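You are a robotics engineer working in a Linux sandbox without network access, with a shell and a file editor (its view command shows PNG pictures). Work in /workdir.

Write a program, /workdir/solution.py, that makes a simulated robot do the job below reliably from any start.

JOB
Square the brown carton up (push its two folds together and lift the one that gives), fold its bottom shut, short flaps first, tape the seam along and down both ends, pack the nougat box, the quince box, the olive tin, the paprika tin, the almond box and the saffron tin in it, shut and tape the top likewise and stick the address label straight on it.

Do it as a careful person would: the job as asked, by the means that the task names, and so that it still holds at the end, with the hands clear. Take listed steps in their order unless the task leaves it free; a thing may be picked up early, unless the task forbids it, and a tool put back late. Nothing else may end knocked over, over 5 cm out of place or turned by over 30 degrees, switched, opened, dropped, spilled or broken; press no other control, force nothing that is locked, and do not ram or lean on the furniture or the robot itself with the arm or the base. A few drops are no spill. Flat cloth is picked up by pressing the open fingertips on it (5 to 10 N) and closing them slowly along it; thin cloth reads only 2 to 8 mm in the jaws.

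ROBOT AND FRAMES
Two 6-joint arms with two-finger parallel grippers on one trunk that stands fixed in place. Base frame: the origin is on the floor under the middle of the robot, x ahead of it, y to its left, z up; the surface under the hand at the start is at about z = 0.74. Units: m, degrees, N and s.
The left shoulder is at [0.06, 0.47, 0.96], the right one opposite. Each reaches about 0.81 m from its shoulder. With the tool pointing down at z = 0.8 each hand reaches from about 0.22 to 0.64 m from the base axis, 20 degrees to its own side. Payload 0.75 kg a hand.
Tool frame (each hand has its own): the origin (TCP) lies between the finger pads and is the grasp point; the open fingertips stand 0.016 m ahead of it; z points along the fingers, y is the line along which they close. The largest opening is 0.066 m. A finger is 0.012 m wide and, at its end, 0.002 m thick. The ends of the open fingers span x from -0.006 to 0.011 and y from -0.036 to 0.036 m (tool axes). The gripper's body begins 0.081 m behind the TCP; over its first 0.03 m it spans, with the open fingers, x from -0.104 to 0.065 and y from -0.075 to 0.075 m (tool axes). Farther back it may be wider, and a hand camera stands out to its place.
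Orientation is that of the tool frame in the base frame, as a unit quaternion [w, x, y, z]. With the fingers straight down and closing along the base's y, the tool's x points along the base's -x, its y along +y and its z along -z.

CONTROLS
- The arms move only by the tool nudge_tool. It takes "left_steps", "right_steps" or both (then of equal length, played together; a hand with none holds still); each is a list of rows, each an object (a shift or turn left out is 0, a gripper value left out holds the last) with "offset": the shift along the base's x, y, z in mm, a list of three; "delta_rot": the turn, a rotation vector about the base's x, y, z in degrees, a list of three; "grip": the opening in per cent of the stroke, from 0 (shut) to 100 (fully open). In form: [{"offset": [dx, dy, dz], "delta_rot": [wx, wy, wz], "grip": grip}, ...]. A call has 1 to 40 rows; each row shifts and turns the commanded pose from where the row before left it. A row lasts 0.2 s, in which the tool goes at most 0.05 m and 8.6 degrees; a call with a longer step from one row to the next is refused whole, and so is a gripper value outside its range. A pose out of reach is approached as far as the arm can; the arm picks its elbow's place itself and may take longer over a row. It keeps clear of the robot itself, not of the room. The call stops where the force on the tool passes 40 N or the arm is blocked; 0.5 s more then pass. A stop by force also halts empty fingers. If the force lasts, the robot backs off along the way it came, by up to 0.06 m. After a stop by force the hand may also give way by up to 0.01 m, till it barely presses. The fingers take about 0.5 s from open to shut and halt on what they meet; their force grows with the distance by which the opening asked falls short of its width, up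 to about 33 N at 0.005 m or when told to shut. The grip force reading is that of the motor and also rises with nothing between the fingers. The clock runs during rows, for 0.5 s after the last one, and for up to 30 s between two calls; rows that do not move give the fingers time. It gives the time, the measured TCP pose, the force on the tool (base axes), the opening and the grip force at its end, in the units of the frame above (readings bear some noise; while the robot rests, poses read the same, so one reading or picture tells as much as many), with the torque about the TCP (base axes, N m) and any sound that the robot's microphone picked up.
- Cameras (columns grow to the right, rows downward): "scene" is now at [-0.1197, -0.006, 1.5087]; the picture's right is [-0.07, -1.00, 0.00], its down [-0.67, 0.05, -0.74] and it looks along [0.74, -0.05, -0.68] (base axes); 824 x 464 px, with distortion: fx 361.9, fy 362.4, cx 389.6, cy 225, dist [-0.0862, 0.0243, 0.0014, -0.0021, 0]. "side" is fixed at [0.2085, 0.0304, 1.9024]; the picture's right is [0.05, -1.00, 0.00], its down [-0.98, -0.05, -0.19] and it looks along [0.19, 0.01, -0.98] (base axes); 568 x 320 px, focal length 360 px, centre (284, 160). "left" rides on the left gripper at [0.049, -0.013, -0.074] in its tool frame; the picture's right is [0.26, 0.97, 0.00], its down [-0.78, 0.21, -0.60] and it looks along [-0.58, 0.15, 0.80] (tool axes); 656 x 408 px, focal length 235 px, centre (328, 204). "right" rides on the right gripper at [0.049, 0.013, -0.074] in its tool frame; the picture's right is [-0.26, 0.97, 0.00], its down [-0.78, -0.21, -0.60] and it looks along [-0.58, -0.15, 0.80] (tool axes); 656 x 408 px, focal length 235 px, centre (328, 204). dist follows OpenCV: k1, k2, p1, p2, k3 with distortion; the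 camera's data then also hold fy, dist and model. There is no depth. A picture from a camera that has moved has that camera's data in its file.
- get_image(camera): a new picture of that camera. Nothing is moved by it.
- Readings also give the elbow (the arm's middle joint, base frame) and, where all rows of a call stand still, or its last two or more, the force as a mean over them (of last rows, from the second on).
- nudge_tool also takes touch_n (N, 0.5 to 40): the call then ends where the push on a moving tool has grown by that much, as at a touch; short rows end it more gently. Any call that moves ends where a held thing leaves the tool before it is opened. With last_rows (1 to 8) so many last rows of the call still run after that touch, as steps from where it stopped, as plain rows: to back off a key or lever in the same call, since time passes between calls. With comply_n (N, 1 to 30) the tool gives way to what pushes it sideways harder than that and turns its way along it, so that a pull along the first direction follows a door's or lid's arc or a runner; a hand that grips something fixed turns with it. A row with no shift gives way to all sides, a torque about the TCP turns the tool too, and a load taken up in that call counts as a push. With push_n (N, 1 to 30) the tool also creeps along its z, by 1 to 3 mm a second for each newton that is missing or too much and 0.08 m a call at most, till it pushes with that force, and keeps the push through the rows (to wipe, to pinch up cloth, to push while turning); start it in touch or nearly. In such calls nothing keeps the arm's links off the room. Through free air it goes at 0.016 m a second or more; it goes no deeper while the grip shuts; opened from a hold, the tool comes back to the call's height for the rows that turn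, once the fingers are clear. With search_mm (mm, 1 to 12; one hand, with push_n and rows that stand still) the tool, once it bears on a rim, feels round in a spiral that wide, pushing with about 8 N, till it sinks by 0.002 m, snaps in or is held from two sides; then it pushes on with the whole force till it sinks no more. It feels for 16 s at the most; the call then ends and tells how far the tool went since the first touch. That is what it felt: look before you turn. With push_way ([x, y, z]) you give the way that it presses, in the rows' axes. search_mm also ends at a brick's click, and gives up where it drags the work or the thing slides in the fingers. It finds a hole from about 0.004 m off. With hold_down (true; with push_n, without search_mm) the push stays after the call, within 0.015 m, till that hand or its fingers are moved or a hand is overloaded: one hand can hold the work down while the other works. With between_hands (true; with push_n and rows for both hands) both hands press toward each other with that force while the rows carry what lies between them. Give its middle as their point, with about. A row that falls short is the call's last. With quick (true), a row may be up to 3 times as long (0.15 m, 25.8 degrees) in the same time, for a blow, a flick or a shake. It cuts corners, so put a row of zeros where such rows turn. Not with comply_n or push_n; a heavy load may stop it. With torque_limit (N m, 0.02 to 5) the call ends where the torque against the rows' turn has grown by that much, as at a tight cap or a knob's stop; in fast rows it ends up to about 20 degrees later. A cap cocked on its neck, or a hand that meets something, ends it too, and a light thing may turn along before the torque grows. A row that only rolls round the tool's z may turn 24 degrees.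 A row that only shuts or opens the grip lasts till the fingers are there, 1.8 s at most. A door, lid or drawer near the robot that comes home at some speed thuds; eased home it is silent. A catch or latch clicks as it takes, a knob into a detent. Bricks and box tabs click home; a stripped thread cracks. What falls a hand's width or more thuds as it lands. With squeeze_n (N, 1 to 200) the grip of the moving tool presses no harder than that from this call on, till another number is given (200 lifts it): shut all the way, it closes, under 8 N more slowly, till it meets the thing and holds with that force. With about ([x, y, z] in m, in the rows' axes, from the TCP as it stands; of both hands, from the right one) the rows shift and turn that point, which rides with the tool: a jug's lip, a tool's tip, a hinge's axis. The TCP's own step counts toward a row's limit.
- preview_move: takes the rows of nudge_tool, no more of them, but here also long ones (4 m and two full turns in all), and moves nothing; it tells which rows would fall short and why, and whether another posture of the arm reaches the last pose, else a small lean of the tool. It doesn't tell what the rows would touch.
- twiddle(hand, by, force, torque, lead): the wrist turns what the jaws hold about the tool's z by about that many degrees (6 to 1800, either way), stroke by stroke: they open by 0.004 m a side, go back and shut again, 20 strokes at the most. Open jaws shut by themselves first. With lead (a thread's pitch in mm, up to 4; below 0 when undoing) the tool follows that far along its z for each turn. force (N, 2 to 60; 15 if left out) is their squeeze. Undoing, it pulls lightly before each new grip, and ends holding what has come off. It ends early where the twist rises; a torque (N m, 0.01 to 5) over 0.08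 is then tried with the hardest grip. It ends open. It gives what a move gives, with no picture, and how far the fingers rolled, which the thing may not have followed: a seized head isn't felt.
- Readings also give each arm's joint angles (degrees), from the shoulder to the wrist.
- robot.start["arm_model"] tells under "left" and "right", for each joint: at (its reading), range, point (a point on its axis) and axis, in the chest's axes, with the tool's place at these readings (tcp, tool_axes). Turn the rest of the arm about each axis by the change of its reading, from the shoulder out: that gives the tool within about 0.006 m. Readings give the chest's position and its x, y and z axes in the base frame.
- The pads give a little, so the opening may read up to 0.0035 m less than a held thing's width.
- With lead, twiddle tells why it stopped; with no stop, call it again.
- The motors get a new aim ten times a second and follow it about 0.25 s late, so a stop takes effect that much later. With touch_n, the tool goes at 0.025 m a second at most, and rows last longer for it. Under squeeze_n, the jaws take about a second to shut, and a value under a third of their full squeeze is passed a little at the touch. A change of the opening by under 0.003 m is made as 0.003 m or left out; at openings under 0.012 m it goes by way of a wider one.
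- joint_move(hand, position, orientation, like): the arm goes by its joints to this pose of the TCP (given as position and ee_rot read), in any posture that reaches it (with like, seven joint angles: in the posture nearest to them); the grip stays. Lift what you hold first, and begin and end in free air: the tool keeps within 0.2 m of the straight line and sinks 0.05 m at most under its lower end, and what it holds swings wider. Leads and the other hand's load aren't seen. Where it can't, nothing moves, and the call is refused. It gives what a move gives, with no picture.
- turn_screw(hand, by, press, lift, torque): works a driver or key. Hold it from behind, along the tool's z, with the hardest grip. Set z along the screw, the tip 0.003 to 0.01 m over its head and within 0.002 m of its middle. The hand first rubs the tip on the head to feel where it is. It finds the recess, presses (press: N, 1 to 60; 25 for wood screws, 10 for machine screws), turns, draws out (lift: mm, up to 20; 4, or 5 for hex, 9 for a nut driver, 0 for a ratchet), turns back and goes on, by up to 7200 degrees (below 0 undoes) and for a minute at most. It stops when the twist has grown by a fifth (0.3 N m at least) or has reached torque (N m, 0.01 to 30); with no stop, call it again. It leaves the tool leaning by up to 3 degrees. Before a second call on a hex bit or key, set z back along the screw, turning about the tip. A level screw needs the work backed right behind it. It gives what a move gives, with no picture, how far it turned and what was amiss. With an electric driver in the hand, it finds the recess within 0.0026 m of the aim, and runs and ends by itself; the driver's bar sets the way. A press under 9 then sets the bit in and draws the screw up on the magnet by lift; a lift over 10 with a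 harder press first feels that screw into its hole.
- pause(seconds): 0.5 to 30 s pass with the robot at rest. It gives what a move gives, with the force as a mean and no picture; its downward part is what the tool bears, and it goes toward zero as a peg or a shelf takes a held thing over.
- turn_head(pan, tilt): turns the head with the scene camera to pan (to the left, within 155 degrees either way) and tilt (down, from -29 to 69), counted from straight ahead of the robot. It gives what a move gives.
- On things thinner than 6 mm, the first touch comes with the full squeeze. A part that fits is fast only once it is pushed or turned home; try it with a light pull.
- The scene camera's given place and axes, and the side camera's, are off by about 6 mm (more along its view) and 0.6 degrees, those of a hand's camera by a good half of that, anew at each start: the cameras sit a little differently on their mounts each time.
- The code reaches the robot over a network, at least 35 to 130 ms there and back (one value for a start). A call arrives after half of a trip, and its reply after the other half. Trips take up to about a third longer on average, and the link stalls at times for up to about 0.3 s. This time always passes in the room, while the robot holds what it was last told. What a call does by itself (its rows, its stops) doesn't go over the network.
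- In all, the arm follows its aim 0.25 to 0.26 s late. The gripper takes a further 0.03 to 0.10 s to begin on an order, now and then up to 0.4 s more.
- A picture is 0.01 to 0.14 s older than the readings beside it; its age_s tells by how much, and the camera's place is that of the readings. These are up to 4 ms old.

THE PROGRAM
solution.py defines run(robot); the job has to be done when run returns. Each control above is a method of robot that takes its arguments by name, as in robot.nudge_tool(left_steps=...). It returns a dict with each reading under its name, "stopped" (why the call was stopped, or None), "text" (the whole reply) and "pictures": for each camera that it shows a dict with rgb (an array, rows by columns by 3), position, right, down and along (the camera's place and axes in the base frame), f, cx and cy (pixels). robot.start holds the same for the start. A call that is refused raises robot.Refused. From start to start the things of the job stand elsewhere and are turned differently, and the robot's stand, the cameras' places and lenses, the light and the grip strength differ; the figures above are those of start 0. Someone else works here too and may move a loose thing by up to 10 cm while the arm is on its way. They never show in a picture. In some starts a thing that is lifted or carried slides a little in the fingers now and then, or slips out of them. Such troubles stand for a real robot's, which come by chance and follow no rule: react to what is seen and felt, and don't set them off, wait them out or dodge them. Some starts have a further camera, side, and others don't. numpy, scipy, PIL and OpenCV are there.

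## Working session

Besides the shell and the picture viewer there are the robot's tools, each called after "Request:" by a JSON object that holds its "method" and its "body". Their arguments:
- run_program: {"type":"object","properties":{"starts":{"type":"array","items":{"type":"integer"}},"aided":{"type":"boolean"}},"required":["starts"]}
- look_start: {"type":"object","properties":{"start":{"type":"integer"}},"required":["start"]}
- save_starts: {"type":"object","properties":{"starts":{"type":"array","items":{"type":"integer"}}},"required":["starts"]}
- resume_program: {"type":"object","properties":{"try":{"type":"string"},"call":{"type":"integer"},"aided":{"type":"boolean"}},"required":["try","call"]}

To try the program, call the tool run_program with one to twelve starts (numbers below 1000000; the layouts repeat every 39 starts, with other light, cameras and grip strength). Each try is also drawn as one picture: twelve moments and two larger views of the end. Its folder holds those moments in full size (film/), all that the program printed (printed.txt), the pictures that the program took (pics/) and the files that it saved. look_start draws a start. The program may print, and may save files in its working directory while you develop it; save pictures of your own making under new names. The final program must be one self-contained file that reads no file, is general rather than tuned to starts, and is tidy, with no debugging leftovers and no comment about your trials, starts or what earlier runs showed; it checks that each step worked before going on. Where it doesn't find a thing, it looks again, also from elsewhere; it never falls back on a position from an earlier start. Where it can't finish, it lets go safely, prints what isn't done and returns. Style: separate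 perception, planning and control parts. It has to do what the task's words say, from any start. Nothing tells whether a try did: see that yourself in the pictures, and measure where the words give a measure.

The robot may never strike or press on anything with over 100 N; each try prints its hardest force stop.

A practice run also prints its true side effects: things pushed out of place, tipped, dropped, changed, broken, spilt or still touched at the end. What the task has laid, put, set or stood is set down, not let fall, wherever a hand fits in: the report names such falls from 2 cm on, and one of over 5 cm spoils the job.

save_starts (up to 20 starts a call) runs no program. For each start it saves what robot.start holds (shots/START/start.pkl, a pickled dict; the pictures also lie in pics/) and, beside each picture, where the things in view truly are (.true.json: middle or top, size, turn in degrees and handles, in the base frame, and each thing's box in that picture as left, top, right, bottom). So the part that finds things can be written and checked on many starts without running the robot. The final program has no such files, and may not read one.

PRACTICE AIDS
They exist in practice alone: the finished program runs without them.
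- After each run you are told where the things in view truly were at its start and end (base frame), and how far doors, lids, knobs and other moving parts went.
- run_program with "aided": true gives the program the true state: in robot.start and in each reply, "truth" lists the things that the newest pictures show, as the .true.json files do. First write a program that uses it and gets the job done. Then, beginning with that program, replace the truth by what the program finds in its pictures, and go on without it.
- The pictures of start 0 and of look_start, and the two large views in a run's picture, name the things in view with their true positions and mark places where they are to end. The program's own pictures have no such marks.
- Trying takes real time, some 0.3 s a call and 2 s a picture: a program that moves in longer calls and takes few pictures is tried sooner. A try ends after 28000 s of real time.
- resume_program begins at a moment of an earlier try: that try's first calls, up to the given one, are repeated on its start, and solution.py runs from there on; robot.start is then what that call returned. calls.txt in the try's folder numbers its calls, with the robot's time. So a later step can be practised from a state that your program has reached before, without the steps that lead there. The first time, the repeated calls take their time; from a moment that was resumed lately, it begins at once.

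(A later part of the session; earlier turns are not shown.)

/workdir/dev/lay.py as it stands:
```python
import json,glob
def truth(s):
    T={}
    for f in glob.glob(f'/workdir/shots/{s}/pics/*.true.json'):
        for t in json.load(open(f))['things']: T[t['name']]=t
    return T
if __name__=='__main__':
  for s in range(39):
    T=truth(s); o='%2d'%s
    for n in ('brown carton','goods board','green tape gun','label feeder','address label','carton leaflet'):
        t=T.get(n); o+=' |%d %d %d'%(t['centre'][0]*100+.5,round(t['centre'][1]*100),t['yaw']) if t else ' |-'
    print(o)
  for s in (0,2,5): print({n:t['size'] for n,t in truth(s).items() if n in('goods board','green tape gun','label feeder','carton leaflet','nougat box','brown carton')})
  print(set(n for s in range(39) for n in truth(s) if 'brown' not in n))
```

```bash
cd /workdir && sed -n 1,330p src/e_plan.py
```

```text
# ======================================================================================
# Planning: room to move, postures and routes
# ======================================================================================

PARK = {h: inverse(h, Pose(SHOULDER[h] + vec(0.27, 0, 0.1), DOWN)) for h in HANDS}
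OTHER = {"left": "right", "right": "left"}


def block(low, high):
    return Box(Pose((vec(*low) + high) / 2, np.eye(3)), (vec(*high) - low) / 2)


PLATFORM = block((-0.3, -0.7, 0), (0.175, 0.7, 0.82))


def platform_gap(tool):
    """How much nearer the robot would let its hand come to the platform that the arms stand on."""
    balls = hand_balls(0.03)
    return (PLATFORM.distance(tool @ balls[:, :3]) - balls[:, 3]).min() - 0.02


class Room:
    """What the arms have to keep clear of: the parts of each thing."""

    def __init__(self):
        self.things = {"table": [block((-1, -2, 0), (2, 2, TABLE))], "platform": [PLATFORM],
                       "leaflet": [block((0.58, -0.25, 0), (0.9, 0.3, 0.95))]}

    def gaps(self, balls, but=()):
        """For each ball, how far it keeps from everything."""
        return np.min([part.distance(balls[:, :3]) for name, parts in self.things.items() if name not in but
                       for part in parts], axis=0) - balls[:, 3]


def between(balls, others):
    """For each ball, how far it keeps from the others."""
    apart = np.linalg.norm(balls[:, None, :3] - others[:, :3], axis=2) - others[:, 3]
    return apart.min(1) - balls[:, 3]


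def raised(hand, q, height):
    """A posture like q with the hand that much higher, or as near to that as the arm comes."""
    higher = inverse(hand, forward(hand, q) + Z * height, q)
    if joint_margin(higher) > 0 and np.abs(higher - q).max() < 40 and abs(higher[4]) > 14 and higher[4] * q[4] > 0:
        return higher
    return q - vec(0, np.degrees(height / 0.4), 0, 0, 0, 0)


def route(hand, start, end, gap_at):
    """Postures that lead from start to end; gap_at tells how much room a list of postures has."""
    wanted = min(0.025, gap_at([start]) - 0.002, gap_at([end]) - 0.002)
    home = np.r_[PARK[hand][:3], (start[3:] + end[3:]) / 2]
    home[4] = np.sign(end[4]) * max(abs(home[4]), 30)
    ways = [[raised(hand, start, a)] * (a > 0) + middle + [raised(hand, end, b)] * (b > 0) + [end]
            for middle in ([], [home])
            for a, b in ((0, 0), (0.04, 0), (0, 0.04), (0.04, 0.04), (0.1, 0), (0, 0.1), (0.1, 0.1), (0.2, 0.2))]
    best = (-1, None)
    for way in ways:
        gap = gap_at([q for a, b in zip([start] + way, way) for q in joint_path(hand, a, b)])
        if gap >= wanted:
            return way
        best = max(best, (gap, way), key=lambda item: item[0])
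    if best[0] < min(wanted, 0) - 0.004:
        raise Failure(f"the {hand} arm finds no free way")
    return best[1]


def viewpoints(hand, mount, points, heights, offsets, gap_at, aside=0):
    """Postures whose hand camera has most of the points in the part of its picture that the fingers leave free."""
    sight, target, found = frame(mount.R @ vec(0, -0.42, 1), x=X), np.mean(points, axis=0), []
    for height, offset, around, roll in itertools.product(heights, offsets, range(0, 360, 60), range(0, 360, 30)):
        eye = target + aside + heading(around + roll / 6) * offset + Z * height
        R = frame(target - eye, x=heading(roll)) @ sight.T
        q = inverse(hand, Pose(eye - R @ mount.p, R))
        if joint_margin(q) > 8 and q[4] > 20 and q[2] > 30 and abs(q[3]) < 100 and abs(q[5]) < 165 and gap_at([q]) > 0.035:
            x, y, z = ((points - eye) @ R @ mount.R).T
            found.append((((np.abs(x) < 1.25 * z) & (np.abs(y + 0.43 * z) < 0.38 * z)).sum(), q))
    return [q for count, q in found if count == max(count for count, _ in found)]


def shortest_tour(start, postures):
    tour, left = [start], list(postures)
    while left:
        tour.append(left.pop(int(np.argmin([np.abs(q - tour[-1]).max() for q in left]))))
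    return tour[1:]


# A stroke is a list of stops of one tool: its pose, and the force and torque that it exerts there.

def wrench(force, lever=(0, 0, 0)):
    """A force that the tool exerts at this offset from the TCP, with its torque."""
    return np.r_[force, cross(lever, force)]


def stop(pose, force=0 * Z):
    return pose, wrench(force, pose.R[:, 2] * TIP)


def rate(hand, stroke, gap_at, flipped=False):
    """The least margin along a stroke, in degrees and millimetres alike, and its first posture."""
    q = inverse(hand, stroke[0][0])
    postures = [flip(q) if flipped and q is not None else q]
    for pose, _ in stroke[1:]:
        postures.append(None if postures[-1] is None else inverse(hand, pose, postures[-1]))
    if postures[-1] is None:
        return -99.0, None
    joints = min(min(joint_margin(q), abs(q[4]) - 10, q[2] - 30) for q in postures)
    return min(joints, 1000 * gap_at(postures), *(1000 * platform_gap(pose) for pose, _ in stroke)), postures[0]


def best_stroke(hand, strokes, gap_at, near, flips=(False,), enough=12):
    """The margin, index and first posture of the best of these strokes; earlier ones are preferred."""
    rated = [(*rate(hand, stroke, gap_at, flipped), i) for i, stroke in enumerate(strokes) for flipped in flips]
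    margin, q, i = max(rated, key=lambda r: -99 if r[1] is None else
                       min(r[0], enough) - 0.01 * np.abs(r[1] - near).max() - 3 * r[2] / len(strokes))
    return margin, i, q


def leaning(toward, tilt):
    """The direction that points down, and by tilt toward a level direction."""
    return -Z * cosd(tilt) + toward * sind(tilt)


def within_reach(hand, point, z):
    """z, leant away from the shoulder till the wrist is well within reach."""
    away = unit((point - SHOULDER[hand]) * (1, 1, 0))
    for _ in range(60):
        if norm(point - z * (HAND_LENGTH + TIP) - SHOULDER[hand]) < 0.575:
            break
        z = unit(z + away * 0.02)
    return z


def at_edge(point, R, x):
    """The tool's pose that has this point on the fingertips' end, so far along the tool's x."""
    return Pose(point - R @ vec(x, 0, TIP), R)


BACK_EDGE, TIP_MIDDLE, FRONT_EDGE = -0.006, 0.0025, 0.011


def part_way(carton, goal, part):
    return carton.moved(carton.numbers[:3] + (goal.numbers[:3] - carton.numbers[:3]) * part)


# ======================================================================================
# Planning: the strokes that square the carton up, stand it, fold it and turn it over
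# ======================================================================================

def dragging(carton, goal):
    """Both hands press on the flat carton and take it along; they let go after stop -3."""
    strokes = {h: [] for h in HANDS}
    for hand, side in zip(HANDS, (1, -1)):
        R = frame(leaning(-Y * side, 8), y=Y)
        spots = [c.middle + heading(90 + c.yaw - (carton.yaw + goal.yaw) / 2) * side * 0.09
                 for c in (part_way(carton, goal, part) for part in np.linspace(0, 1, 5))]
        poses = [at_edge(spot + Z * 0.004, R, TIP_MIDDLE) for spot in spots]
        force = unit(spots[-1] - spots[0]) * 2 - Z * 6
        strokes[hand] = ([stop(poses[0] + Z * 0.06), stop(poses[0] + Z * 0.012), stop(poses[0]), stop(poses[0], -Z * 6)]
                         + [stop(pose, force) for pose in poses[1:]] + [stop(poses[-1] + Z * 0.003), stop(poses[-1] + Z * 0.06)])
    return strokes


def fold_tools(carton, corner):
    """The tools' axes for pushing on the two folds."""
    left, right = 17 + min(70, 45 * np.clip((corner - 30) / 80, 0, 2)), 20 + 25 * np.clip((corner - 30) / 60, 0, 1)
    return frame(leaning(carton.u, left), y=carton.w), frame(leaning(-carton.u, right), y=-carton.w)


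def popping(carton):
    """Both hands come down beside the flat carton's folds and push; from stop 5 on the right one lifts its fold."""
    u, (left, right) = carton.u, fold_tools(carton, 0)
    low = carton.middle * (1, 1, 0) - u * 0.177 + Z * (TABLE + 0.0055)
    strokes = {"left": [stop(at_edge(low - u * 0.01 + Z * z, left, BACK_EDGE)) for z in (0.07, 0.015, 0)],
               "right": [stop(at_edge(low + u * 0.364 + Z * (z + 0.003), right, BACK_EDGE)) for z in (0.07, 0.015, 0)]}
    for slope, force in ((0.5, 0), (0.5, 6), (2, 8), (4, 10), (6, 12), (8, 14), (10, 16), (12, 18)):
        way = u * cosd(slope) + Z * sind(slope)
        strokes["left"].append(stop(at_edge(low, left, BACK_EDGE), way * force))
        strokes["right"].append(stop(at_edge(low + way * 0.354, right, BACK_EDGE), -way * force))
    return strokes


def squeezing(carton, stops):
    """Both hands on the two sharp folds, through these stops: the corner's angle, how far they press in, how hard."""
    u, strokes = carton.u, {h: [] for h in HANDS}
    for corner, lead, force in stops:
        slope = np.interp(corner, (max(45, carton.corner), 120, 140), (0, 24, 30))
        foot = (carton.middle * (1, 1, 0) + Z * (TABLE + 0.0035)
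                + u * (LENGTH / 2 - WIDTH / 2 * cosd(carton.corner) + 0.05 * (cosd(carton.corner) - cosd(corner))))
        low = foot + LENGTH * (Z * sind(slope) - u * cosd(slope))
        high = foot + WIDTH * (u * cosd(corner - slope) + Z * sind(corner - slope))
        way, (left, right) = unit(high - low), fold_tools(carton, corner)
        strokes["left"].append(stop(at_edge(low - u * 0.003 + Z * 0.002 + way * lead, left, BACK_EDGE), way * force))
        strokes["right"].append(stop(at_edge(high + u * 0.003 - way * lead, right, BACK_EDGE), -way * force))
    return strokes


def standing_up(carton, goal):
    """Ways for the right hand to pinch the lying carton's upper near flap and tip the carton onto its far ones."""
    strokes = []
    for skew in (25, 10, 40):
        poses = []
        for part in np.linspace(0, 1, 13):
            R = rot_z(carton.yaw + (goal.yaw - carton.yaw) * part ** 2) @ rot_x(90 - 90 * part)
            pose = Pose(carton.middle + (goal.middle - carton.middle) * part, R)
            lowest = pose @ vec(0, -(WIDTH + CARD) / 2, -HEIGHT / 2 - FLAP)
            pose = pose + Z * (TABLE + 0.002 * cosd(90 * part) + 0.004 * sind(180 * part) - lowest[2])
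            bend = max(0, 12 - 72 * part)
            way = vec(0, -sind(bend), -cosd(bend))
            hinge = vec(0.02, WIDTH / 2 * sind(carton.corner) + CARD / 2, HEIGHT / 2 + 0.001)
            poses.append(pose @ Pose(hinge - way * 0.052, frame(way * cosd(skew) - X * sind(skew), x=X)))
        under, back = poses[0] - Z * 0.009, -poses[0].R[:, 2]
        strokes.append([stop(p) for p in [under + back * 0.045 + Z * 0.01, under, *poses, poses[-1] - poses[-1].R[:, 2] * 0.05]])
    return strokes


def shifting(carton, goal):
    """Ways to pinch a raised long flap and slide the carton by it."""
    strokes = []
    for skew, side, roll in itertools.product((0, 20, -20), (LEFT, RIGHT), (1, -1)):
        poses = [c.flap(side, c.flaps[side]).pose @ Pose(Z * 0.021, frame(leaning(X, skew), y=roll * Y))
                 for c in (part_way(carton, goal, part) for part in np.linspace(0, 1, 9))]
        before, after = (pose - pose.R[:, 2] * 0.045 for pose in (poses[0], poses[-1]))
        strokes.append([stop(p) for p in [before, poses[0], *(p + Z * 0.002 for p in poses), after]])
    return strokes


SHORT_CREASE, LONG_CREASE = 0.0028, 0.0058  # N m per degree
RAISED = 55  # a splayed flap that is folded in so far stays about upright


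def folding(carton, side, stops, axes, way=1, pressing=True):
    """Fingertips that fold a flap in (or out, with way -1) through these stops of angle and radius.

    axes gives the tool's axes from the angle and the point of touch.
    """
    hinge, stroke = carton.hinge(side), []
    ahead, stiffness = -way * hinge.R[:, 1], (LONG_CREASE if side % 2 else SHORT_CREASE) * pressing
    spring = 48 if carton.stance == UPRIGHT and side % 2 and way > 0 else 24  # a flap that was splayed springs back farther
    for angle, radius in stops:
        along, face = Z * cosd(angle) + ahead * sind(angle), Z * sind(angle) - ahead * cosd(angle)
        point = hinge.p + Z * 0.001 + along * radius
        R = axes(angle, point)
        lean = atan2d(R[:, 2] @ ahead, -R[2, 2])
        if angle < -lean:  # then the flap's edge rides on the side of the fingers
            point, face = point + (along + R[:, 2]) * (0.07 - radius), -Z * sind(lean) - ahead * cosd(lean)
        thickness = 0.0015 + 0.0085 * abs(face @ R[:, 0]) + 0.002 * abs(face @ R[:, 1])
        moment = stiffness * np.clip(angle - way * carton.flaps[side], 0, 0.22 * max(angle, 0) + spring)
        stroke.append(stop(at_edge(point + face * thickness, R, TIP_MIDDLE), -face * moment / radius))
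    return stroke


def led_in(stroke, *offsets):
    """The stroke, after stops at these offsets from its first."""
    return [stop(stroke[0][0] + offset) for offset in offsets] + stroke


def short_side(carton, hand):
    """The short flap that lies toward this hand's side."""
    return FAR if (carton.u[1] > 0) == (hand == "left") else NEAR


def overfolding(carton, hand, side):
    """A short flap is folded well past shut, so that it stays near shut, and let back; the hold is at stop 8."""
    out = carton.hinge(side).R[:, 1]
    if carton.stance == ON_FLAPS:
        deepest, radii = 143, (0.052, 0.05, 0.045, 0.035, 0.026, 0.024, 0.024)

        def axes(angle, point):
            return frame(within_reach(hand, point, leaning(-out, np.interp(angle, (0, 100), (20, 5)))), x=-out)
    else:
        deepest, radii = 137, (0.055, 0.055, 0.055, 0.048, 0.04, 0.04, 0.042)

        def axes(angle, point):
            if side == FAR:
                return frame(within_reach(hand, point, leaning(-carton.w, 20)), x=carton.w)
            return frame(within_reach(hand, point, leaning(-out, 22)), x=-out)

    first = min(carton.flaps[side], 85)
    angles = np.maximum((first, 20, 45, 65, 90, 110, deepest), first)
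    stops = [(a, np.interp(a, (0, 20, 45, 65, 90, 110, deepest), radii)) for a in angles]
    back = folding(carton, side, [(a, radii[4]) for a in (110, 80, 60)], axes, pressing=False)
    clear = (out * cosd(first) + Z * sind(first)) * 0.018
    return led_in(folding(carton, side, stops, axes), clear + Z * 0.04, clear) + back + [stop(back[-1][0] + Z * 0.07)]


def splaying(carton, hand):
    """A long flap is bent outward, out of the way, and let back; the hold is at stop 10."""
    side = LEFT if hand == "left" else RIGHT
    out = carton.hinge(side).R[:, 1]

    def axes(angle, point):
        return frame(within_reach(hand, point, leaning(-out, 25)), x=carton.w)

    first = min(-carton.flaps[side], 60)
    stroke = folding(carton, side, [(a, 0.052) for a in np.linspace(first, 120, 9)], axes, -1)
    back = folding(carton, side, [(a, 0.052) for a in (105, 85, 65)], axes, -1, False)
    clear = (Z * sind(first) - out * cosd(first)) * 0.014
    return led_in(stroke, clear + Z * 0.04, clear) + back + [stop(back[-1][0] + Z * 0.06)]


def closing(carton, hand, last=90):
    """Ways to fold a long flap in; if it is not to be shut, the hand lets it back after stop -4."""
    side, strokes = LEFT if hand == "left" else RIGHT, []
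    out, first = carton.hinge(side).R[:, 1], carton.flaps[side] - 2
    for skew in (0, 12, 25):
        R = frame(leaning(-out * cosd(skew) + carton.u * sind(skew), 45), x=-Z)
        stroke = folding(carton, side, [(a, 0.052) for a in np.linspace(first, last, 12)], lambda angle, point: R)
        if last < 90:
            stroke += folding(carton, side, [(last - a, 0.052) for a in (40, 80)], lambda angle, point: R, pressing=False)
            stroke.append(stop(stroke[-1][0] + out * 0.02 - R[:, 2] * 0.04))
        clear = out * 0.02 + Z * 0.015 * (first > 20)
        back = clear - R[:, 2] * 0.035
        strokes.append(led_in(stroke, back + Z * 0.03, back, clear))
    return strokes


def on_lid(carton, back, aside, skew, tilt):
    """The left tool's pose with its fingertips on the shut flaps, so far toward the near end and to the left."""
    R = frame(leaning(carton.u * sind(skew) - carton.w * cosd(skew), tilt), x=-Z)
    return at_edge(carton.top - carton.u * back + carton.w * aside, R, FRONT_EDGE)


def flap_arc(carton, angle):
    """From a place on the shut left flap to where that is with the flap at this angle."""
    return 0.0526 * (carton.w * (1 - sind(angle)) + Z * cosd(angle))


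def sprung_back(carton):
```

```bash
cd /workdir && sed -n 331,620p src/e_plan.py
```

```text
    """A long flap that was folded shut stands no farther open than this."""
    return 35 if carton.stance == ON_FLAPS else 15


def spanning(carton):
    """The left hand folds its flap shut again and holds both down, a finger on each."""
    pose, first = on_lid(carton, 0.072, 0, 35, 42), sprung_back(carton)
    force = 18 if carton.stance == ON_FLAPS else 22
    return ([stop(pose + flap_arc(carton, first) + Z * 0.02), stop(pose + flap_arc(carton, first + 3))]
            + [stop(pose + flap_arc(carton, a), -(Z * sind(a) + carton.w * cosd(a)) * (a - first - 10) / 7.5)
               for a in np.linspace(first + 15, 90, 5)]
            + [stop(pose, -Z * (force - 3)), stop(pose, carton.u * 3 - Z * force)])


def pinning(carton):
    """The left hand holds the carton down beside the tape's way."""
    pose = on_lid(carton, 0.04, 0.053, 25, 45)
    return [stop(pose + Z * 0.012), stop(pose + Z * 0.004), stop(pose, -Z * 3), stop(pose, -Z * 15)]


def turning_over(carton, goal):
    """The open left hand rolls the carton about the shut right one, which is its other pivot."""
    start, end = carton.middle + Z * 0.002, goal.middle - Z * 0.006
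    keys = ([(0, start[2], 4)] * 2 + [(0, 0.89, 4)]
            + [(a, np.interp(a, (0, 25, 90, 180), (0.905, 0.918, 0.91, 0.85)), np.interp(a, (110, 180), (4, 10)))
               for a in range(0, 181, 10)] + [(180, 0.81, 13)] + [(180, end[2], 13)] * 2)
    strokes = {h: [] for h in HANDS}
    for i, (angle, height, tilt) in enumerate(keys):
        c = part_way(carton, goal, angle / 180)
        middle, force = vec(*c.middle[:2], height), c.w * (8 if 0 < i < len(keys) - 1 else 0)
        left = frame(-c.w, y=rot(c.w, 186 + angle) @ c.u) @ rot_y(tilt)
        strokes["left"].append(stop(at_edge(middle + c.w * 0.073, left, BACK_EDGE), -force))
        strokes["right"].append(stop(at_edge(middle - c.w * 0.073 - Z * 0.009, frame(c.w, x=-Z) @ rot_y(35), BACK_EDGE), force))
    for hand, side in zip(HANDS, (1, -1)):
        last, out = strokes[hand][-1][0], goal.w * side
        strokes[hand] = (led_in(strokes[hand], carton.w * side * 0.035 + Z * 0.01, carton.w * side * 0.012)
                         + [stop(last + out * 0.015), stop(last + out * 0.025 + Z * 0.05), stop(last + out * 0.04 + Z * 0.15)])
    return strokes


# ======================================================================================
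# Planning: the strokes with the tape gun, the goods and the label
# ======================================================================================

GUN_GRIP = Pose(vec(-0.179, 0.0325, -0.004), rot_y(-42) @ DOWN)
GUN_WEIGHT, GUN_MIDDLE = 2.8, vec(-0.12, 0.049, 0)
GUN_SAG = 0.007  # how much lower it hangs than the joints tell


def gun_stop(gun, grip, force=0 * Z):
    """The stop that has the gun at this pose, carried, and exerting this force with its roller."""
    tool = gun @ grip
    return tool, wrench(Z * GUN_WEIGHT, gun @ GUN_MIDDLE - tool.p) + wrench(force, gun.p - tool.p)


def fetching_gun(gun, grip):
    """The gun is gripped at stop 2; backward, this puts it down."""
    tool = gun @ grip
    return [stop(tool - tool.R[:, 2] * 0.06 + Z * 0.03), stop(tool - tool.R[:, 2] * 0.035), stop(tool)] + [
        gun_stop(gun + Z * height, grip) for height in (0.003, 0.02, 0.1)]


NEAR_DEPTHS = (20, 31, 42, 53, 62)

# The roller's middle along the seam and above the lid; the way it is led into an end and its push
# on the lid; the gun's pitch, and its slew, which keeps the side plate off the far edge.
TAPING = {
    "over the far end": [(-0.135, 0.03, 0, 0, 62, 5)],
    "behind the far end": [(-0.139, 0, 0, 0, 68, 8), (-0.136, -0.04, 0, 0, 75, 10)],
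    "onto the far end": [(-0.125, -0.04, 1, 0, 75, 10)],
    "up the far end": [(-0.125, -0.024, 1, 0, 73, 9), (-0.123, -0.004, 1, 0, 70, 5), (-0.12, 0.011, 1, 0, 68, 2),
                       (-0.112, 0.017, 0.8, 0, 67, 1), (-0.103, 0.016, 0.5, 0, 66, 0), (-0.092, 0.01, 0, 4.5, 66, 0)],
    "to the left hand": [(-0.04, 0.01, 0, 4.5, 66, 0)],
    "past the middle": [(0.035, 0.01, 0, 4.5, 56, 0)],
    "to the near edge": [(0.09, 0.01, 0, 4, 44, 0)],
    "round the near edge": [(0.11, 0.01, 0, 3.5, 40, 0), (0.121, 0.007, 0, 2, 38, 0), (0.127, -0.002, 0, 1, 37, 0),
                            (0.128, -0.019, 0, 0, 35, 0)],
    **{("near end", depth): [(0.121, -depth / 1000, -1, 0, 35, 0)] for depth in NEAR_DEPTHS},
    "off": [(0.135, -0.05, 0, 0, 38, 0), (0.142, -0.02, 0, 0, 42, -3), (0.14, 0.02, 0, 0, 45, -8), (0.135, 0.06, 0, 0, 48, -10)],
}


def taping(carton, grip, *legs, lead=0):
    """The gun is drawn toward the robot, handle first; at the ends it is led into the wall by lead."""
    way, stroke = -carton.u, []
    for along, above, into, down, pitch, slew in (row for leg in legs for row in TAPING[leg]):
        nose, up = -way * cosd(pitch) - Z * sind(pitch), Z * cosd(pitch) - way * sind(pitch)
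        gun = Pose(carton.top + way * (along + into * lead) + Z * above, rot_z(-slew) @ np.column_stack([nose, up, cross(nose, up)]))
        stroke.append(gun_stop(gun, grip, (0.25 * way - Z) * down))
    return stroke


STOWAGE = {  # along and across the carton, above the table; where along its length it is gripped
    "nougat box": (0.055, -0.004, 0.008, 0), "quince box": (0, -0.028, 0.004, 0.012),
    "olive tin": (-0.056, 0.022, 0.008, -0.012), "paprika tin": (0, 0.037, 0.004, -0.01),
    "almond box": (0, -0.028, 0.038, 0.008), "saffron tin": (0, 0.035, 0.044, -0.004),
}


def goods_grip(name, half):
    return at_tips(vec(STOWAGE[name][3], 0, half[2] - 0.014), frame(leaning(-X, 12), x=X))


def goods_load(name, half):
    """Balls round one of the goods in the hand."""
    return np.array([[*(goods_grip(name, half).inverse() @ (X * side * (half[0] - half[1]))), norm(half[1:])] for side in (-1, 1)])


def picking(name, box):
    """Ways to take one of the goods; the hand looks from the first stop."""
    tools = [box.pose @ Pose(0 * Z, rot_z(turn)) @ goods_grip(name, box.half) for turn in (0, 180)]
    return [[stop(tool + Z * z) for z in (0.085, 0.028, 0, 0.03, 0.09)] for tool in tools]


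def stowed(name, half, carton):
    along, across, floor, _ = STOWAGE[name]
    middle = carton.middle * (1, 1, 0) + carton.u * along + carton.w * across + Z * (TABLE + floor + half[2])
    return Box(Pose(middle, rot_z(carton.yaw + 90)), half)


def stowing(name, half, carton):
    """Goods at the ends go in leaning, so that the hand clears the short flaps; they are let go at stop 3."""
    along, grip, place = STOWAGE[name][0], goods_grip(name, half), stowed(name, half, carton).pose
    tilt = 17 * np.sign(along)
    rise = 0.004 + half[2] * (cosd(tilt) - 1) + half[1] * abs(sind(tilt))
    down = (place.turned(rot(carton.w, -tilt), place.p) + Z * rise) @ grip
    over = (place - carton.u * along * 0.9 + Z * (rise + 0.035)) @ grip
    top = over + Z * (0.96 - over.p[2])
    return [stop(p) for p in (top, over, down + Z * 0.012, down, down + Z * 0.02, over + Z * 0.02, top)]


def peeling(label):
    """Ways to pinch the label's free end and peel it off; it is pinched at stop 2."""
    way, strokes = label.pose.R[:, 0], []
    for skew, pitch, side in itertools.product((0, 14, -14), (35, 25, 45, 55, 65), (1, -1)):
        tool = at_tips(label.pose.p - way * 0.034, frame(leaning(rot_z(skew) @ way, 90 - pitch), y=side * Z))
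        strokes.append([stop(tool + way * ahead + Z * up) for ahead, up in
                        ((-0.02, 0.04), (-0.02, 0.001), (0, 0), (0.023, 0.057), (0.023, 0.1))])
    return strokes


LABEL_ASIDE = -0.034


def laying(carton, side, skew=0):
    """Ways to lay the label along the seam, its hanging end first; the fingers draw out after stop 5."""
    middle, way, strokes = carton.top + carton.w * LABEL_ASIDE, heading(carton.yaw + skew), []
    for pitch in (25, 34, 43):
        poses = [at_tips(middle + carton.u * (0.045 - 0.079 * cosd(a)) + Z * (0.079 * sind(a) + 0.003),
                         frame(leaning(way, 90 - pitch), y=side * Z)) for a in np.linspace(pitch + 5, 0, 4)]
        strokes.append([stop(p) for p in (poses[0] + Z * 0.07, poses[0] + Z * 0.015, *poses,
                                          poses[-1] - way * 0.04 + Z * 0.004, poses[-1] - way * 0.06 + Z * 0.06)])
    return strokes


def dabbing(carton, along):
    """The left fingertips press the label on, so far from its middle."""
    pose = on_lid(carton, -along, LABEL_ASIDE, 0, 35)
    return [stop(pose + Z * 0.04), stop(pose + Z * 0.008), stop(pose), stop(pose, -Z * 5), stop(pose + Z * 0.02)]


# ======================================================================================
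# Planning: where to work
# ======================================================================================

def rehearse(room, hand, strokes, opening=0.03, flips=(False,), but=(), load=None):
    """The margin of the best of these strokes, the carton and the other arm aside."""
    def gap_at(postures):
        balls = [arm_balls(hand, q, opening, load)[:-12] for q in postures]
        return room.gaps(np.concatenate(balls), ("carton", *but)).min()

    best = -99.0
    for stroke, flipped in itertools.product(strokes, flips):
        best = max(best, rate(hand, stroke, gap_at, flipped)[0])
        if best > 15:
            break
    return best


def carton_room(room, carton):
    """How many millimetres the carton keeps from the other things."""
    corners = np.array([part.corners() for part in carton.parts()])
    points = np.concatenate([corners, (corners + corners[:, ::-1][:, [3, 2, 1, 0, 7, 6, 5, 4]]) / 2]).reshape(-1, 3)
    return 1000 * room.gaps(np.c_[points, np.zeros(len(points))], ("carton", "table")).min()


def best_place(places, cost, margins, enough=12):
    """The place of least cost, where each of its margins that is not enough costs too."""
    best = (np.inf, None)
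    for place in sorted(places, key=cost):
        total = cost(place)
        for margin in margins(place) if total < best[0] else ():
            total += max(enough - margin, 0) ** 2 / 12
            if total >= best[0]:
                break
        best = min(best, (total, place), key=lambda item: item[0])
    return best[1]


def squaring_place(room, carton):
    """Where the flat carton is to lie so that both folds can be pushed."""
    def cost(c):
        shift = norm(c.middle - carton.middle) + abs(c.yaw - carton.yaw) / 400
        return (2 * (shift > 0) + 20 * shift + 0.25 * max(abs(c.yaw + 90) - 12, 0)
                + 100 * max(abs(c.middle[1]) - 0.05, 0) + 100 * max(abs(c.middle[0] - 0.4) - 0.025, 0))

    def margins(c):
        yield carton_room(room, c)
        pop, squeeze = popping(c), squeezing(c, [(a, 0, 0) for a in (45, 90, 135)])
        for hand in HANDS:
            yield rehearse(room, hand, [pop[hand][1:4] + squeeze[hand]], 0.066, but=("table",))
        if c is not carton:
            start = carton_room(room, carton)
            yield 12 + 2 * (min(carton_room(room, part_way(carton, c, part)) for part in (0.2, 0.4, 0.7)) - min(start, 4))

    grid = itertools.product(np.arange(0.36, 0.47, 0.02), np.arange(-0.14, 0.17, 0.02), range(-130, -49, 10))
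    return best_place([carton] + [carton.moved(numbers) for numbers in grid], cost, margins)


def standing_place(room, carton):
    """Where the lying carton is to be stood, for its short bottom flaps to be folded."""
    def cost(c):
        return 60 * abs(c.middle[1]) + 100 * abs(c.middle[0] - 0.39) + 0.2 * abs(c.yaw + 90) + 10 * norm(c.middle - carton.middle)

    def margins(c):
        yield carton_room(room, c) - 15
        yield rehearse(room, "right", [stroke[::3] for stroke in standing_up(carton, c)])
        for hand in HANDS:
            yield rehearse(room, hand, [overfolding(c, hand, short_side(c, hand))[::4]])

    grid = itertools.product((0.37, 0.39, 0.41), np.arange(-0.1, 0.15, 0.02), (-105, -90))
    return best_place([Carton(*numbers, carton.corner, ON_FLAPS) for numbers in grid], cost, margins)


GUN_LOAD = np.c_[GUN_GRIP.inverse() @ GUN_BALLS[:, :3], GUN_BALLS[:, 3]]


def taping_margins(room, c):
    yield carton_room(room, c) - 10
    yield rehearse(room, "left", [spanning(c)[::7] + pinning(c)[-1:]], 0.066)
    yield rehearse(room, "right", [taping(c, GUN_GRIP - X * GUN_SAG, *TAPING)], 0.018, but=("gun",), load=GUN_LOAD)
    for hand in HANDS:
        yield rehearse(room, hand, [stroke[::4] for stroke in closing(c, hand)], 0)
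    if c.stance == UPRIGHT:
        yield rehearse(room, "right", [stroke[::2] for stroke in laying(c, 1)], 0.008, (True, False))


def turning_margins(room, c, goal):
    for hand, stroke in turning_over(c, goal).items():
        yield rehearse(room, hand, [stroke[::5] + stroke[-4:-1]], 0.066 * (hand == "left"), (hand == "left",), ("table",))


def packing_margins(room, c):
    splayed = c.with_flaps({LEFT: -73, RIGHT: -73})
    yield carton_room(room, splayed) - 10
    for hand in HANDS:
        yield rehearse(room, hand, [overfolding(c, hand, short_side(c, hand))[::4]], 0)
        yield rehearse(room, hand, [splaying(c, hand)[::5]])
        yield rehearse(room, hand, [stroke[::4] for stroke in closing(splayed, hand, RAISED)], 0)
    for name in ("nougat box", "olive tin"):
        yield rehearse(room, "left", [stowing(name, np.array(GOODS[name][0]) / 2, c)[:4]], 0.05)


def stations(carton):
    grid = itertools.product(np.arange(0.355, 0.45, 0.015), np.arange(-0.135, 0.1, 0.015), (22, 28, 33, 39, 46))
    return [carton.moved(numbers) for numbers in grid]


def taping_station(room, carton):
    """Where the carton is to stand to be shut and taped."""
    def cost(c):
        return 0 if c is carton else 2.5 + 20 * norm(c.middle - carton.middle) + 0.02 * abs(c.yaw - carton.yaw)

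    return best_place([carton] + stations(carton), cost, lambda c: taping_margins(room, c))


def packing_station(room, carton):
    """Where the carton is to come down when it is turned over."""
    def cost(c):
        return 60 * norm(c.middle[:2] - (0.38, -0.04)) + 0.15 * abs(c.yaw - 31)

    return best_place(stations(Carton(*carton.numbers, UPRIGHT)), cost,
                      lambda c: itertools.chain(turning_margins(room, carton, c), packing_margins(room, c)))
```

```bash
cd /workdir && cat src/f_ctrl.py; sed -n 95,212p src/a_base.py
```

```text
# ======================================================================================
# Control: soft arms with friction, aimed so that they come to rest where wanted
# ======================================================================================

FRICTION_BAND = vec(0.27, 0.28, 0.33, 0.17, 0.17, 0.39)
COMPLIANCE = vec(0.8, 0.26, 0.27, 1.0, 0.45, 3.0)  # degrees per N m
ROWS_PER_CALL = 40
WRIST_BEND = 12
NO_PUSH = np.zeros(6)


class Arm:
    """What is known of one arm: its readings, their zero errors, and what it was last told."""

    def __init__(self, hand, reply):
        self.hand = hand
        self.zero = np.zeros(6)
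        self.read(reply)
        self.resync()

    def read(self, reply):
        h = self.hand
        coarse = np.delete(np.array(reply[h + "_joint angles"], float), 2)
        fine = inverse(h, told_tool(h, reply), coarse)
        self.q = fine if fine is not None and np.abs(fine - coarse).max() < 0.15 else coarse
        self.force = np.array(reply[h + "_ft_force"], float)
        self.torque = np.array(reply[h + "_ft_torque"], float)
        self.opening = reply[h + "_gripper_width"]

    def resync(self):
        """Takes the arm's present place for the one that is wanted."""
        self.wanted = self.q.copy()
        self.way = np.zeros(6)
        self.aim = self.q - self.sag(self.q)
        self.push, self.extra = NO_PUSH, np.zeros(6)
        self.doubt = 1.0

    @property
    def pose(self):
        return forward(self.hand, self.q + self.zero)

    @property
    def goal(self):
        return forward(self.hand, self.wanted + self.zero)

    @property
    def shortfall(self):
        return self.goal.p - self.pose.p

    @property
    def twist(self):
        """The torque about the tool's z, which has little friction in it."""
        return self.torque @ self.pose.R[:, 2]

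    @property
    def blocked(self):
        """Whether the tool feels more than friction explains."""
        return norm(self.force + self.push[:3]) > 11

    def sag(self, q):
        """How far the arm's weight bends each joint."""
        tool, elbow, wrist, axes = arm_chain(self.hand, q)
        middle = wrist + 0.1 * tool.R[:, 2]
        shoulder = SHOULDER[self.hand]

        def lever(joint, origin, point):
            return cross(axes[joint], point - origin)[2]

        return -vec(0, 1.9 * lever(1, shoulder, elbow) + 1.7 * lever(1, shoulder, middle),
                    2.0 * lever(2, elbow, middle), 5.3 * lever(3, wrist, middle), 3.0 * lever(4, wrist, middle), 0)

    def give(self, q, push):
        """How far each joint yields while the tool exerts this force and torque."""
        tool, elbow, wrist, axes = arm_chain(self.hand, q)
        origins = (SHOULDER[self.hand], SHOULDER[self.hand], elbow, wrist, wrist, wrist)
        return COMPLIANCE * [axis @ (cross(tool.p - o, push[:3]) + push[3:]) for axis, o in zip(axes, origins)]

    def joints_along(self, poses):
        path, q = [], self.wanted + self.zero
        for pose in poses:
            q = inverse(self.hand, pose, q)
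            if joint_margin(q) < -2:
                raise Failure(f"the {self.hand} arm does not reach {pose.p.round(3)}")
            path.append(q - self.zero)
        return path

    def row_to(self, q):
        """The row that brings the joints to q, ahead of them by their friction, sag and load."""
        q = np.clip(q, JOINT_RANGE[:, 0] + 1, JOINT_RANGE[:, 1] - 1)
        sag = self.sag(q)
        self.way = np.clip(self.way + (q - self.wanted) / 0.1, -1, 1)
        aim = q - sag + self.way * (FRICTION_BAND + 0.45 * np.abs(sag)) + self.give(q, self.push) + self.extra
        aim = np.clip(aim, JOINT_RANGE[:, 0] - 1, JOINT_RANGE[:, 1] + 1)
        old, new = forward(self.hand, self.aim), forward(self.hand, aim)
        self.wanted, self.aim = q, aim
        return {"offset": ((new.p - old.p) * 1000).tolist(), "delta_rot": to_rotvec(new.R @ old.R.T).tolist()}

    def learn(self, gain):
        """In free air, what is left between wanted and read tells where the aim truly is."""
        if self.blocked:
            return
        self.aim = self.aim + max(gain, self.doubt) * np.clip(self.q - self.wanted, -3, 3)
        self.doubt *= 0.5


class Body:
    """Moves both arms through true poses."""

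    def __init__(self, robot):
        self.robot = robot
        self.arms = {h: Arm(h, robot.start) for h in HANDS}
        self.left, self.right = self.arms["left"], self.arms["right"]
        self.reply = robot.start

    def take(self, reply):
        self.reply = reply
        for arm in self.arms.values():
            arm.read(reply)
        return reply

    def send(self, rows, **options):
        """Plays rows; False if a force or an obstacle stopped them."""
        count = len(next(iter(rows.values())))
        for first in range(0, count, ROWS_PER_CALL):
            steps = {h + "_steps": r[first:first + ROWS_PER_CALL] for h, r in rows.items()}
            reply = self.take(self.robot.nudge_tool(**steps, **options))
            if reply["stopped"]:
                break
        return self.followed(reply, rows)

    def move(self, paths, push=None, step=0.032, turn=6.0, **options):
        """paths: for each hand a pose or a list of poses, passed in step with the other hand's.

        push: for each hand what the tool is to exert there (likewise one or a list); else it stays.
        """
        def listed(item):
            return item if isinstance(item, list) else [item]

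        stops = {h: listed(p) for h, p in paths.items()}
        pushes = {h: [np.r_[f, 0, 0, 0][:6] for f in listed((push or {}).get(h, self.arms[h].push))] for h in paths}
        last = {h: (self.arms[h].goal, self.arms[h].push) for h in paths}
        poses, loads = {h: [] for h in paths}, {h: [] for h in paths}
        for i in range(max(map(len, [*stops.values(), *pushes.values()]))):
            ahead = {h: (stops[h][min(i, len(stops[h]) - 1)], pushes[h][min(i, len(pushes[h]) - 1)]) for h in paths}
            gaps = np.array([(*last[h][0].gap(ahead[h][0]), norm(ahead[h][1] - last[h][1])) for h in paths])
            count = max(1, int(np.ceil((gaps / (step, turn, 4.0)).max() - 1e-6)))
            for h, part in itertools.product(paths, np.arange(1, count + 1) / count):
                poses[h].append(last[h][0].towards(ahead[h][0], part))
                loads[h].append(last[h][1] + (ahead[h][1] - last[h][1]) * part)
            last = ahead
        return self.play({h: self.arms[h].joints_along(poses[h]) for h in paths}, loads, **options)

    def play(self, joints, loads=None, grip=None, free=True, rest=0, **options):
        """free: the move ends in free air, so that what contact added to the aim is dropped."""
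        rows = {h: [] for h in joints}
        for h, path in joints.items():
            arm = self.arms[h]
            for i, q in enumerate(path):
                arm.push = loads[h][i] if loads else arm.push
                arm.extra = arm.extra * (1 - free / min(3 - min(i, 2), len(path) - i))
                rows[h].append(arm.row_to(q))
            rows[h] += [{} for _ in range(rest)]
        rows = within_limits(rows)
        for h, opening in (grip or {}).items():
            rows[h][0]["grip"] = float(np.clip(opening / 0.066 * 100, 0, 100))
        done = self.send(rows, **options)
        if done and free:
            for h in joints:
                self.arms[h].learn(0.35)
        return done

    def insist(self, *hands, gain=1.0, limit=2.0):
        """Against something springy: leads the aim further by what the joints still lack."""
        for h in hands:
            arm = self.arms[h]
            arm.extra = arm.extra + gain * np.clip(arm.wanted - arm.q, -limit, limit)
        return self.play({h: [self.arms[h].wanted] for h in hands}, free=False)

    def travel(self, routes, **options):
        """Goes by the joints through a list of true joint angles for each hand."""
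        paths = {}
        for h, stops in routes.items():
            arm, paths[h] = self.arms[h], []
            start = arm.wanted
            for end in np.array(stops) - arm.zero:
                if start[4] * end[4] < 0:
                    middle = start + (end - start) * np.clip(start[4] / (start[4] - end[4]), 0.3, 0.7)
                    middle[4] = np.sign(start[4]) * WRIST_BEND
                    if not (self.play({h: paths[h] + joint_path(h, start, middle)}) and self.bend_over(h)):
                        return False
                    start, paths[h] = arm.wanted, []
                start, paths[h] = end, paths[h] + joint_path(h, start, end)
        count = max(map(len, paths.values()))
        return self.play({h: path + path[-1:] * (count - len(path)) for h, path in paths.items()}, **options)

    def bend_over(self, hand):
        """Bends the wrist through straight to its other side, which rows cannot be trusted to do."""
        arm = self.arms[hand]
        arm.row_to(arm.wanted * vec(1, 1, 1, 1, -1, 1))
        aim = forward(hand, arm.aim)
        try:
            reply = self.robot.joint_move(hand=hand, position=aim.p.tolist(), like=np.insert(arm.aim, 2, 0).tolist(),
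                                          orientation=np.roll(Rotation.from_matrix(aim.R).as_quat(), 1).tolist())
        except self.robot.Refused:
            arm.resync()
            return False
        return self.followed(self.take(reply), [hand])

    def followed(self, reply, hands):
        """Whether the arms did as told; if not, they go on from where they are."""
        astray = any(abs(self.arms[h].q[3] - self.arms[h].wanted[3]) > 60 for h in hands)
        if not (astray or reply["stopped"] or any("out of reach" in key for key in reply)):
            return True
        for h, arm in self.arms.items():
            arm.doubt = 1.0
            if h in hands:
                arm.resync()
            elif norm(arm.force) < norm(arm.force + arm.push[:3]) - 3:  # the stop has taken this hand's push away too
                arm.aim = arm.q.copy()
                self.play({h: [arm.wanted]}, free=False)
        return False

    def settle(self, *hands, tolerance=0.0012, tries=3):
        """Takes out what friction has left of the last move."""
        for _ in range(tries):
            rows = {}
            for h in hands:
                arm = self.arms[h]
                if norm(arm.shortfall) > tolerance and not arm.blocked:
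                    miss = arm.wanted - arm.q
                    arm.way = np.where(np.abs(miss) > 0.08, np.sign(miss), arm.way)
                    rows[h] = [arm.row_to(arm.wanted)]
            if not rows or not self.send(within_limits(rows)):
                return
            for h in rows:
                self.arms[h].learn(0.7)

    def grip(self, hand, opening, **options):
        self.send({hand: [{"grip": float(np.clip(opening / 0.066 * 100, 0, 100))}]}, **options)
        return self.arms[hand].opening


def within_limits(rows):
    """Splits rows that are longer than the robot allows."""
    out = {h: [] for h in rows}
    for together in zip(*rows.values()):
        size = max(max(norm(r.get("offset", 0)) / 49, norm(r.get("delta_rot", 0)) / 8.4) for r in together)
        parts = max(1, int(np.ceil(size)))
        for h, row in zip(rows, together):
            out[h] += [{key: [x / parts for x in value] for key, value in row.items()} for _ in range(parts)]
    return out

class Pose:
    """A place p and axes R."""

    def __init__(self, p, R):
        self.p, self.R = np.asarray(p, float), R

    def __matmul__(self, other):
        if isinstance(other, Pose):
            return Pose(self.p + self.R @ other.p, self.R @ other.R)
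        return np.asarray(other, float) @ self.R.T + self.p

    def __add__(self, shift):
        return Pose(self.p + shift, self.R)

    def __sub__(self, shift):
        return Pose(self.p - shift, self.R)

    def inverse(self):
        return Pose(-self.R.T @ self.p, self.R.T)

    def turned(self, R, about):
        return Pose(about + R @ (self.p - about), R @ self.R)

    def gap(self, other):
        return norm(other.p - self.p), norm(to_rotvec(other.R @ self.R.T))

    def towards(self, other, part):
        turn = from_rotvec(to_rotvec(other.R @ self.R.T) * part)
        return Pose(self.p + (other.p - self.p) * part, turn @ self.R)


UPPER_ARM, FOREARM, HAND_LENGTH, ELBOW_SKEW = 0.3058, 0.300, 0.1997, 11.28
SHOULDER = {"left": vec(0.06, 0.47, 0.96), "right": vec(0.06, -0.47, 0.96)}
MIRROR = {"left": -1, "right": 1}
JOINT_RANGE = np.array([[-175, 175], [-104, 70], [2, 178], [-175, 175], [-105, 126], [-175, 175]], float)
JOINT_SLACK = vec(0, 0, 0, 0, 0, 7)  # a roll that falls so far short does no harm
WRIST_TO_TOOL = np.array([[0, 0, 1], [0, 1, 0], [-1, 0, 0]], float)
TIP = 0.016
DOWN = frame(-Z, y=Y)


def arm_chain(hand, q):
    """The tool's pose, the elbow, the wrist and the six joint axes."""
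    m = MIRROR[hand]
    R1 = rot_z(m * q[0])
    R2 = R1 @ rot_y(q[1] + ELBOW_SKEW - 90)
    R3 = R2 @ rot_y(q[2] - ELBOW_SKEW)
    R4 = R3 @ rot_x(m * q[3])
    R6 = R4 @ rot_y(q[4]) @ rot_x(m * q[5])
    elbow = SHOULDER[hand] + R2[:, 0] * UPPER_ARM
    wrist = elbow + R3[:, 0] * FOREARM
    axes = np.array([m * Z, R1[:, 1], R1[:, 1], m * R3[:, 0], R4[:, 1], m * R6[:, 0]])
    return Pose(wrist + R6[:, 0] * HAND_LENGTH, R6 @ WRIST_TO_TOOL), elbow, wrist, axes


def forward(hand, q):
    return arm_chain(hand, q)[0]


def inverse(hand, pose, near=None):
    """Joint angles for a pose (elbow up), continuing from `near`; None out of reach."""
    m = MIRROR[hand]
    d = pose.p - pose.R[:, 2] * HAND_LENGTH - SHOULDER[hand]
    span = norm(d)
    if not 0.1 < span < UPPER_ARM + FOREARM - 1e-4:
        return None
    swing = atan2d(d[1], d[0])
    bend = np.degrees(np.arccos((span ** 2 - UPPER_ARM ** 2 - FOREARM ** 2) / (2 * UPPER_ARM * FOREARM)))
    rise = atan2d(d[2], np.hypot(d[0], d[1])) + atan2d(FOREARM * sind(bend), UPPER_ARM + FOREARM * cosd(bend))
    M = (rot_z(swing) @ rot_y(bend - rise)).T @ pose.R @ WRIST_TO_TOOL.T
    q = vec(m * swing, 90 - rise - ELBOW_SKEW, bend + ELBOW_SKEW, m * atan2d(M[1, 0], -M[2, 0]),
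            np.degrees(np.arccos(np.clip(M[0, 0], -1, 1))), m * atan2d(M[0, 1], M[0, 2]))
    if near is None:
        return q
    flipped = q * vec(1, 1, 1, 1, -1, 1) + vec(0, 0, 0, 180, 0, 180)
    return min((near + wrap(c - near) for c in (q, flipped)), key=lambda c: norm(c - near))


def flip(q):
    """The wrist's other posture for the same pose."""
    return wrap(q * vec(1, 1, 1, 1, -1, 1) + vec(0, 0, 0, 180, 0, 180))


def joint_path(hand, start, end):
    """Even steps by the joints."""
    marks = [forward(hand, start + (end - start) * k / 4) for k in range(5)]
    longest = max(max(np.array(m.gap(n)) / (0.036, 6.5)) for m, n in zip(marks, marks[1:]))
    count = int(np.ceil(max(4 * longest, np.abs(end - start).max() / 9, 1e-6)))
    return [start + (end - start) * (k + 1) / count for k in range(count)]


def joint_margin(q):
    if q is None:
        return -99.0
    return float((np.minimum(q - JOINT_RANGE[:, 0], JOINT_RANGE[:, 1] - q) + JOINT_SLACK).min())


def at_tips(point, R, ahead=TIP):
    """The tool's pose that has the middle between the fingertips at this point."""
    return Pose(point - R[:, 2] * ahead, R)


@functools.cache
def hand_balls(opening):
    """The hand as balls (x, y, z, radius) in the tool's axes."""
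    fingers = [(0.0025, side * (opening / 2 + 0.7 * r - 0.004), z, r) for side in (-1, 1)
               for z, r in zip(np.linspace(0.009, -0.066, 8), np.linspace(0.008, 0.023, 8))]
    rail = [(0, y, -0.1, 0.027) for y in (-0.055, -0.025, 0.025, 0.055)]
    cameras = [(-0.078, 0, -0.105, 0.032), (-0.04, 0, -0.12, 0.022), (0.048, 0, -0.095, 0.021)]
    return np.array(fingers + rail + cameras + [(0, 0, -0.135, 0.038), (0, 0, -0.175, 0.036)])


def arm_balls(hand, q, opening, load=None):
    """The hand, the balls of its load if any, and the arm's links."""
    tool, elbow, wrist, _ = arm_chain(hand, q)
    balls = hand_balls(round(opening, 3)) if load is None else np.r_[hand_balls(round(opening, 3)), load]
    links = np.r_[np.linspace(wrist, elbow, 8), np.linspace(elbow, SHOULDER[hand], 7)[1:]]
    return np.r_[np.c_[tool @ balls[:, :3], balls[:, 3]], np.c_[links, np.full(len(links), 0.045)]]
```

```bash
cd /workdir && cat tmp/t3.py; cat dev/vz.py | head -70; ls runs/090_start78 | head -20; grep -n "" runs/090_start78/calls.txt | sed -n 88,112p | cut -c1-150
```

```text
from vz import *
import sys
ims=[];N=[]
for v in views(sys.argv[1]):
    if v['name']!='scene' or not eval(sys.argv[2],{'n':v['n']}): continue
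    t=true_carton(v['T'],v['carton'],v['off']); c=v['carton']; l=v['tools']['left'].p-c.top; g=v['T'].get('green tape gun'); g=g and true_gun(g,v['off'])
    print(v['n'],v['by'][0][:14],t and cs(t),'| left',mm([-l@c.u,l@c.w,l[2]]),g and g.p[2]>.8 and gs(g,c)+' est '+gs(v['tools']['right']@v['grip'].inverse(),c))
    w=mkview(v); w.clear[:]=1; p=w.project(c.top); ims.append(draw(w,[],np.r_[p-(110,120),p+(110,90)],size=(330,315))); N.append(v['n'])
montage(ims,min(4,len(ims)),names=N)
"""offline helpers: from vz import *"""
import sys,glob,json,pickle,time
sys.path.insert(0,'/workdir/dev')
exec(''.join(open(f).read() for f in sorted(glob.glob('/workdir/src/[a-g]*.py'))))
from lay import truth
np.set_printoptions(precision=1,suppress=True,linewidth=200)
def mm(v): return (np.asarray(v)*1000).round().astype(int).tolist()
def load(f):
    p=json.load(open(f[:-4]+'.json')); p['rgb']=cv2.imread(f)[...,::-1]; return p
def draw(view,things,box=None,k=2,size=None,reach=0,tint=None):
    im=np.uint8(np.clip(view.rgb*215*(.6+.4*view.clear[...,None]),0,255))[...,::-1]; O=[Outline(p,view) for p in things]
    if box is None:
        uv=np.concatenate([o.uv for o in O]+[np.zeros((0,2))]); uv=uv if len(uv) else np.array([[0,0],[600,400.]]); c=(uv.min(0)+uv.max(0))/2; r=(uv.max(0)-uv.min(0))/2+8
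        s=np.array(size or (2*r*k)); r=s/2*max(2*r/s); box=np.r_[c-r,c+r]
    box=np.array(box,float); k=size[0]/(box[2]-box[0]) if size else k; size=size or tuple(int(x) for x in (box[2:]-box[:2])*k)
    im=cv2.warpAffine(np.ascontiguousarray(im),np.array([[k,0,-k*box[0]],[0,k,-k*box[1]]]),size,flags=cv2.INTER_CUBIC)
    for o in O:
        for u,r in zip(o.uv,o.rim): cv2.circle(im,tuple(((u-box[:2])*k).round().astype(int).tolist()),1,(255,0,255) if r else (255,255,0),-1)
    return im
def montage(ims,cols,out='/workdir/tmp/a.png',names=()):
    for im,n in zip(ims,names): cv2.putText(im,str(n),(3,14),0,.5,(0,0,255),1)
    ims=ims+[ims[0]*0]*(-len(ims)%cols); cv2.imwrite(out,np.vstack([np.hstack(ims[i:i+cols]) for i in range(0,len(ims),cols)]))
def shot(s,cam):
    st=pickle.load(open(f'/workdir/shots/{s}/start.pkl','rb')); v=View(cam,st['pictures'][cam])
    v.hide(np.concatenate([arm_balls(h,np.delete(st[h+'_joint angles'],2),.066) for h in HANDS])); return v
def survey(run):
    V,T,ml,mr=pickle.load(open(f'/workdir/runs/{run}/views.pkl','rb')); s=int(run.split('start')[1])
    E=Eyes(pickle.load(open(f'/workdir/shots/{s%39}/start.pkl','rb'))); E.mounts={'left':Pose(**ml),'right':Pose(**mr)}
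    for v in V: v['pic']['rgb']=cv2.imdecode(v['pic']['rgb'],1)
    def mk(i): v=V[i]; return E.view(v['name'],v['pic'],v['q'],np.concatenate([arm_balls(h,v['q'][h]+E.zero(h),.066) for h in HANDS]))
    return E,V,T,mk
RUNS=['071_start%d'%s for s in (17,3,35,2,14)]
def free_sizes():
    i0=Outline.__init__
    def init(s,parts,*a,**k): i0(s,parts,*a,**k); s.h0=np.array([p.half for p in parts])+1e-9
    def misses(s,parts,pose=None):
        A,P,H=[np.array(x) for x in zip(*[(p.pose.R,p.pose.p,p.half+1e-9) for p in parts])]
        return ((s.view.project(P[s.index]+np.einsum("nij,nj->ni",A[s.index],s.local*(H/s.h0)[s.index]),pose)-s.uv)*s.normal).sum(1)-s.offset
    Outline.__init__,Outline.misses=init,misses
def rooms():
    o={}
    for s,(th,n,g) in pickle.load(open('/workdir/tmp/rooms.pkl','rb')).items():
        r=Room(); r.things|={k:[Box(Pose(p,R),h) if t=='Box' else Cylinder(Pose(p,R),h[0],h[2]) for t,p,R,h in P] for k,P in th.items() if k not in('table','platform')}; o[s]=(r,Carton(*n,LYING),Pose(**g))
    return o
exec(open('/workdir/dev/harness.py').read().split('class Spy')[0].replace("def log(","def _log("))
def views(run):
    V=pickle.load(open(f'/workdir/runs/{run}/views.pkl','rb'))
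    for v in V: v.update(_unflat({k:v[k] for k in('pose','tools','carton','gun','label','goods','grip')}))
    return V
def mkview(v):
    w=View(v['name'],dict(v['pic'],rgb=cv2.imdecode(v['pic']['rgb'],1))); w.pose=v['pose']; w.hide(v['balls']); return w
def snap(run,n): return _unflat(pickle.load(open(f'/workdir/runs/{run}/snaps.pkl','rb'))[n])
calls.txt
film
film.png
log.txt
pics
printed.txt
snaps.pkl
solution.py
views.pkl
88:88 185.8 s nudge_tool
89:89 186.8 s nudge_tool
90:90 190.8 s nudge_tool
91:91 190.8 s get_image
92:92 194.6 s nudge_tool
93:93 198.3 s nudge_tool
94:94 198.4 s get_image
95:95 199.7 s nudge_tool
96:96 200.4 s nudge_tool
97:97 201.3 s nudge_tool
98:98 202.0 s nudge_tool
99:99 206.6 s nudge_tool
100:100 207.4 s nudge_tool
101:101 222.9 s pause
102:102 224.7 s nudge_tool
103:103 225.9 s nudge_tool
104:104 229.6 s nudge_tool
105:105 233.4 s nudge_tool
106:106 233.5 s get_image
107:107 239.8 s nudge_tool
108:108 243.4 s nudge_tool
109:109 243.5 s get_image
110:110 252.5 s nudge_tool
111:111 254.9 s nudge_tool
112:112 257.7 s nudge_tool
```

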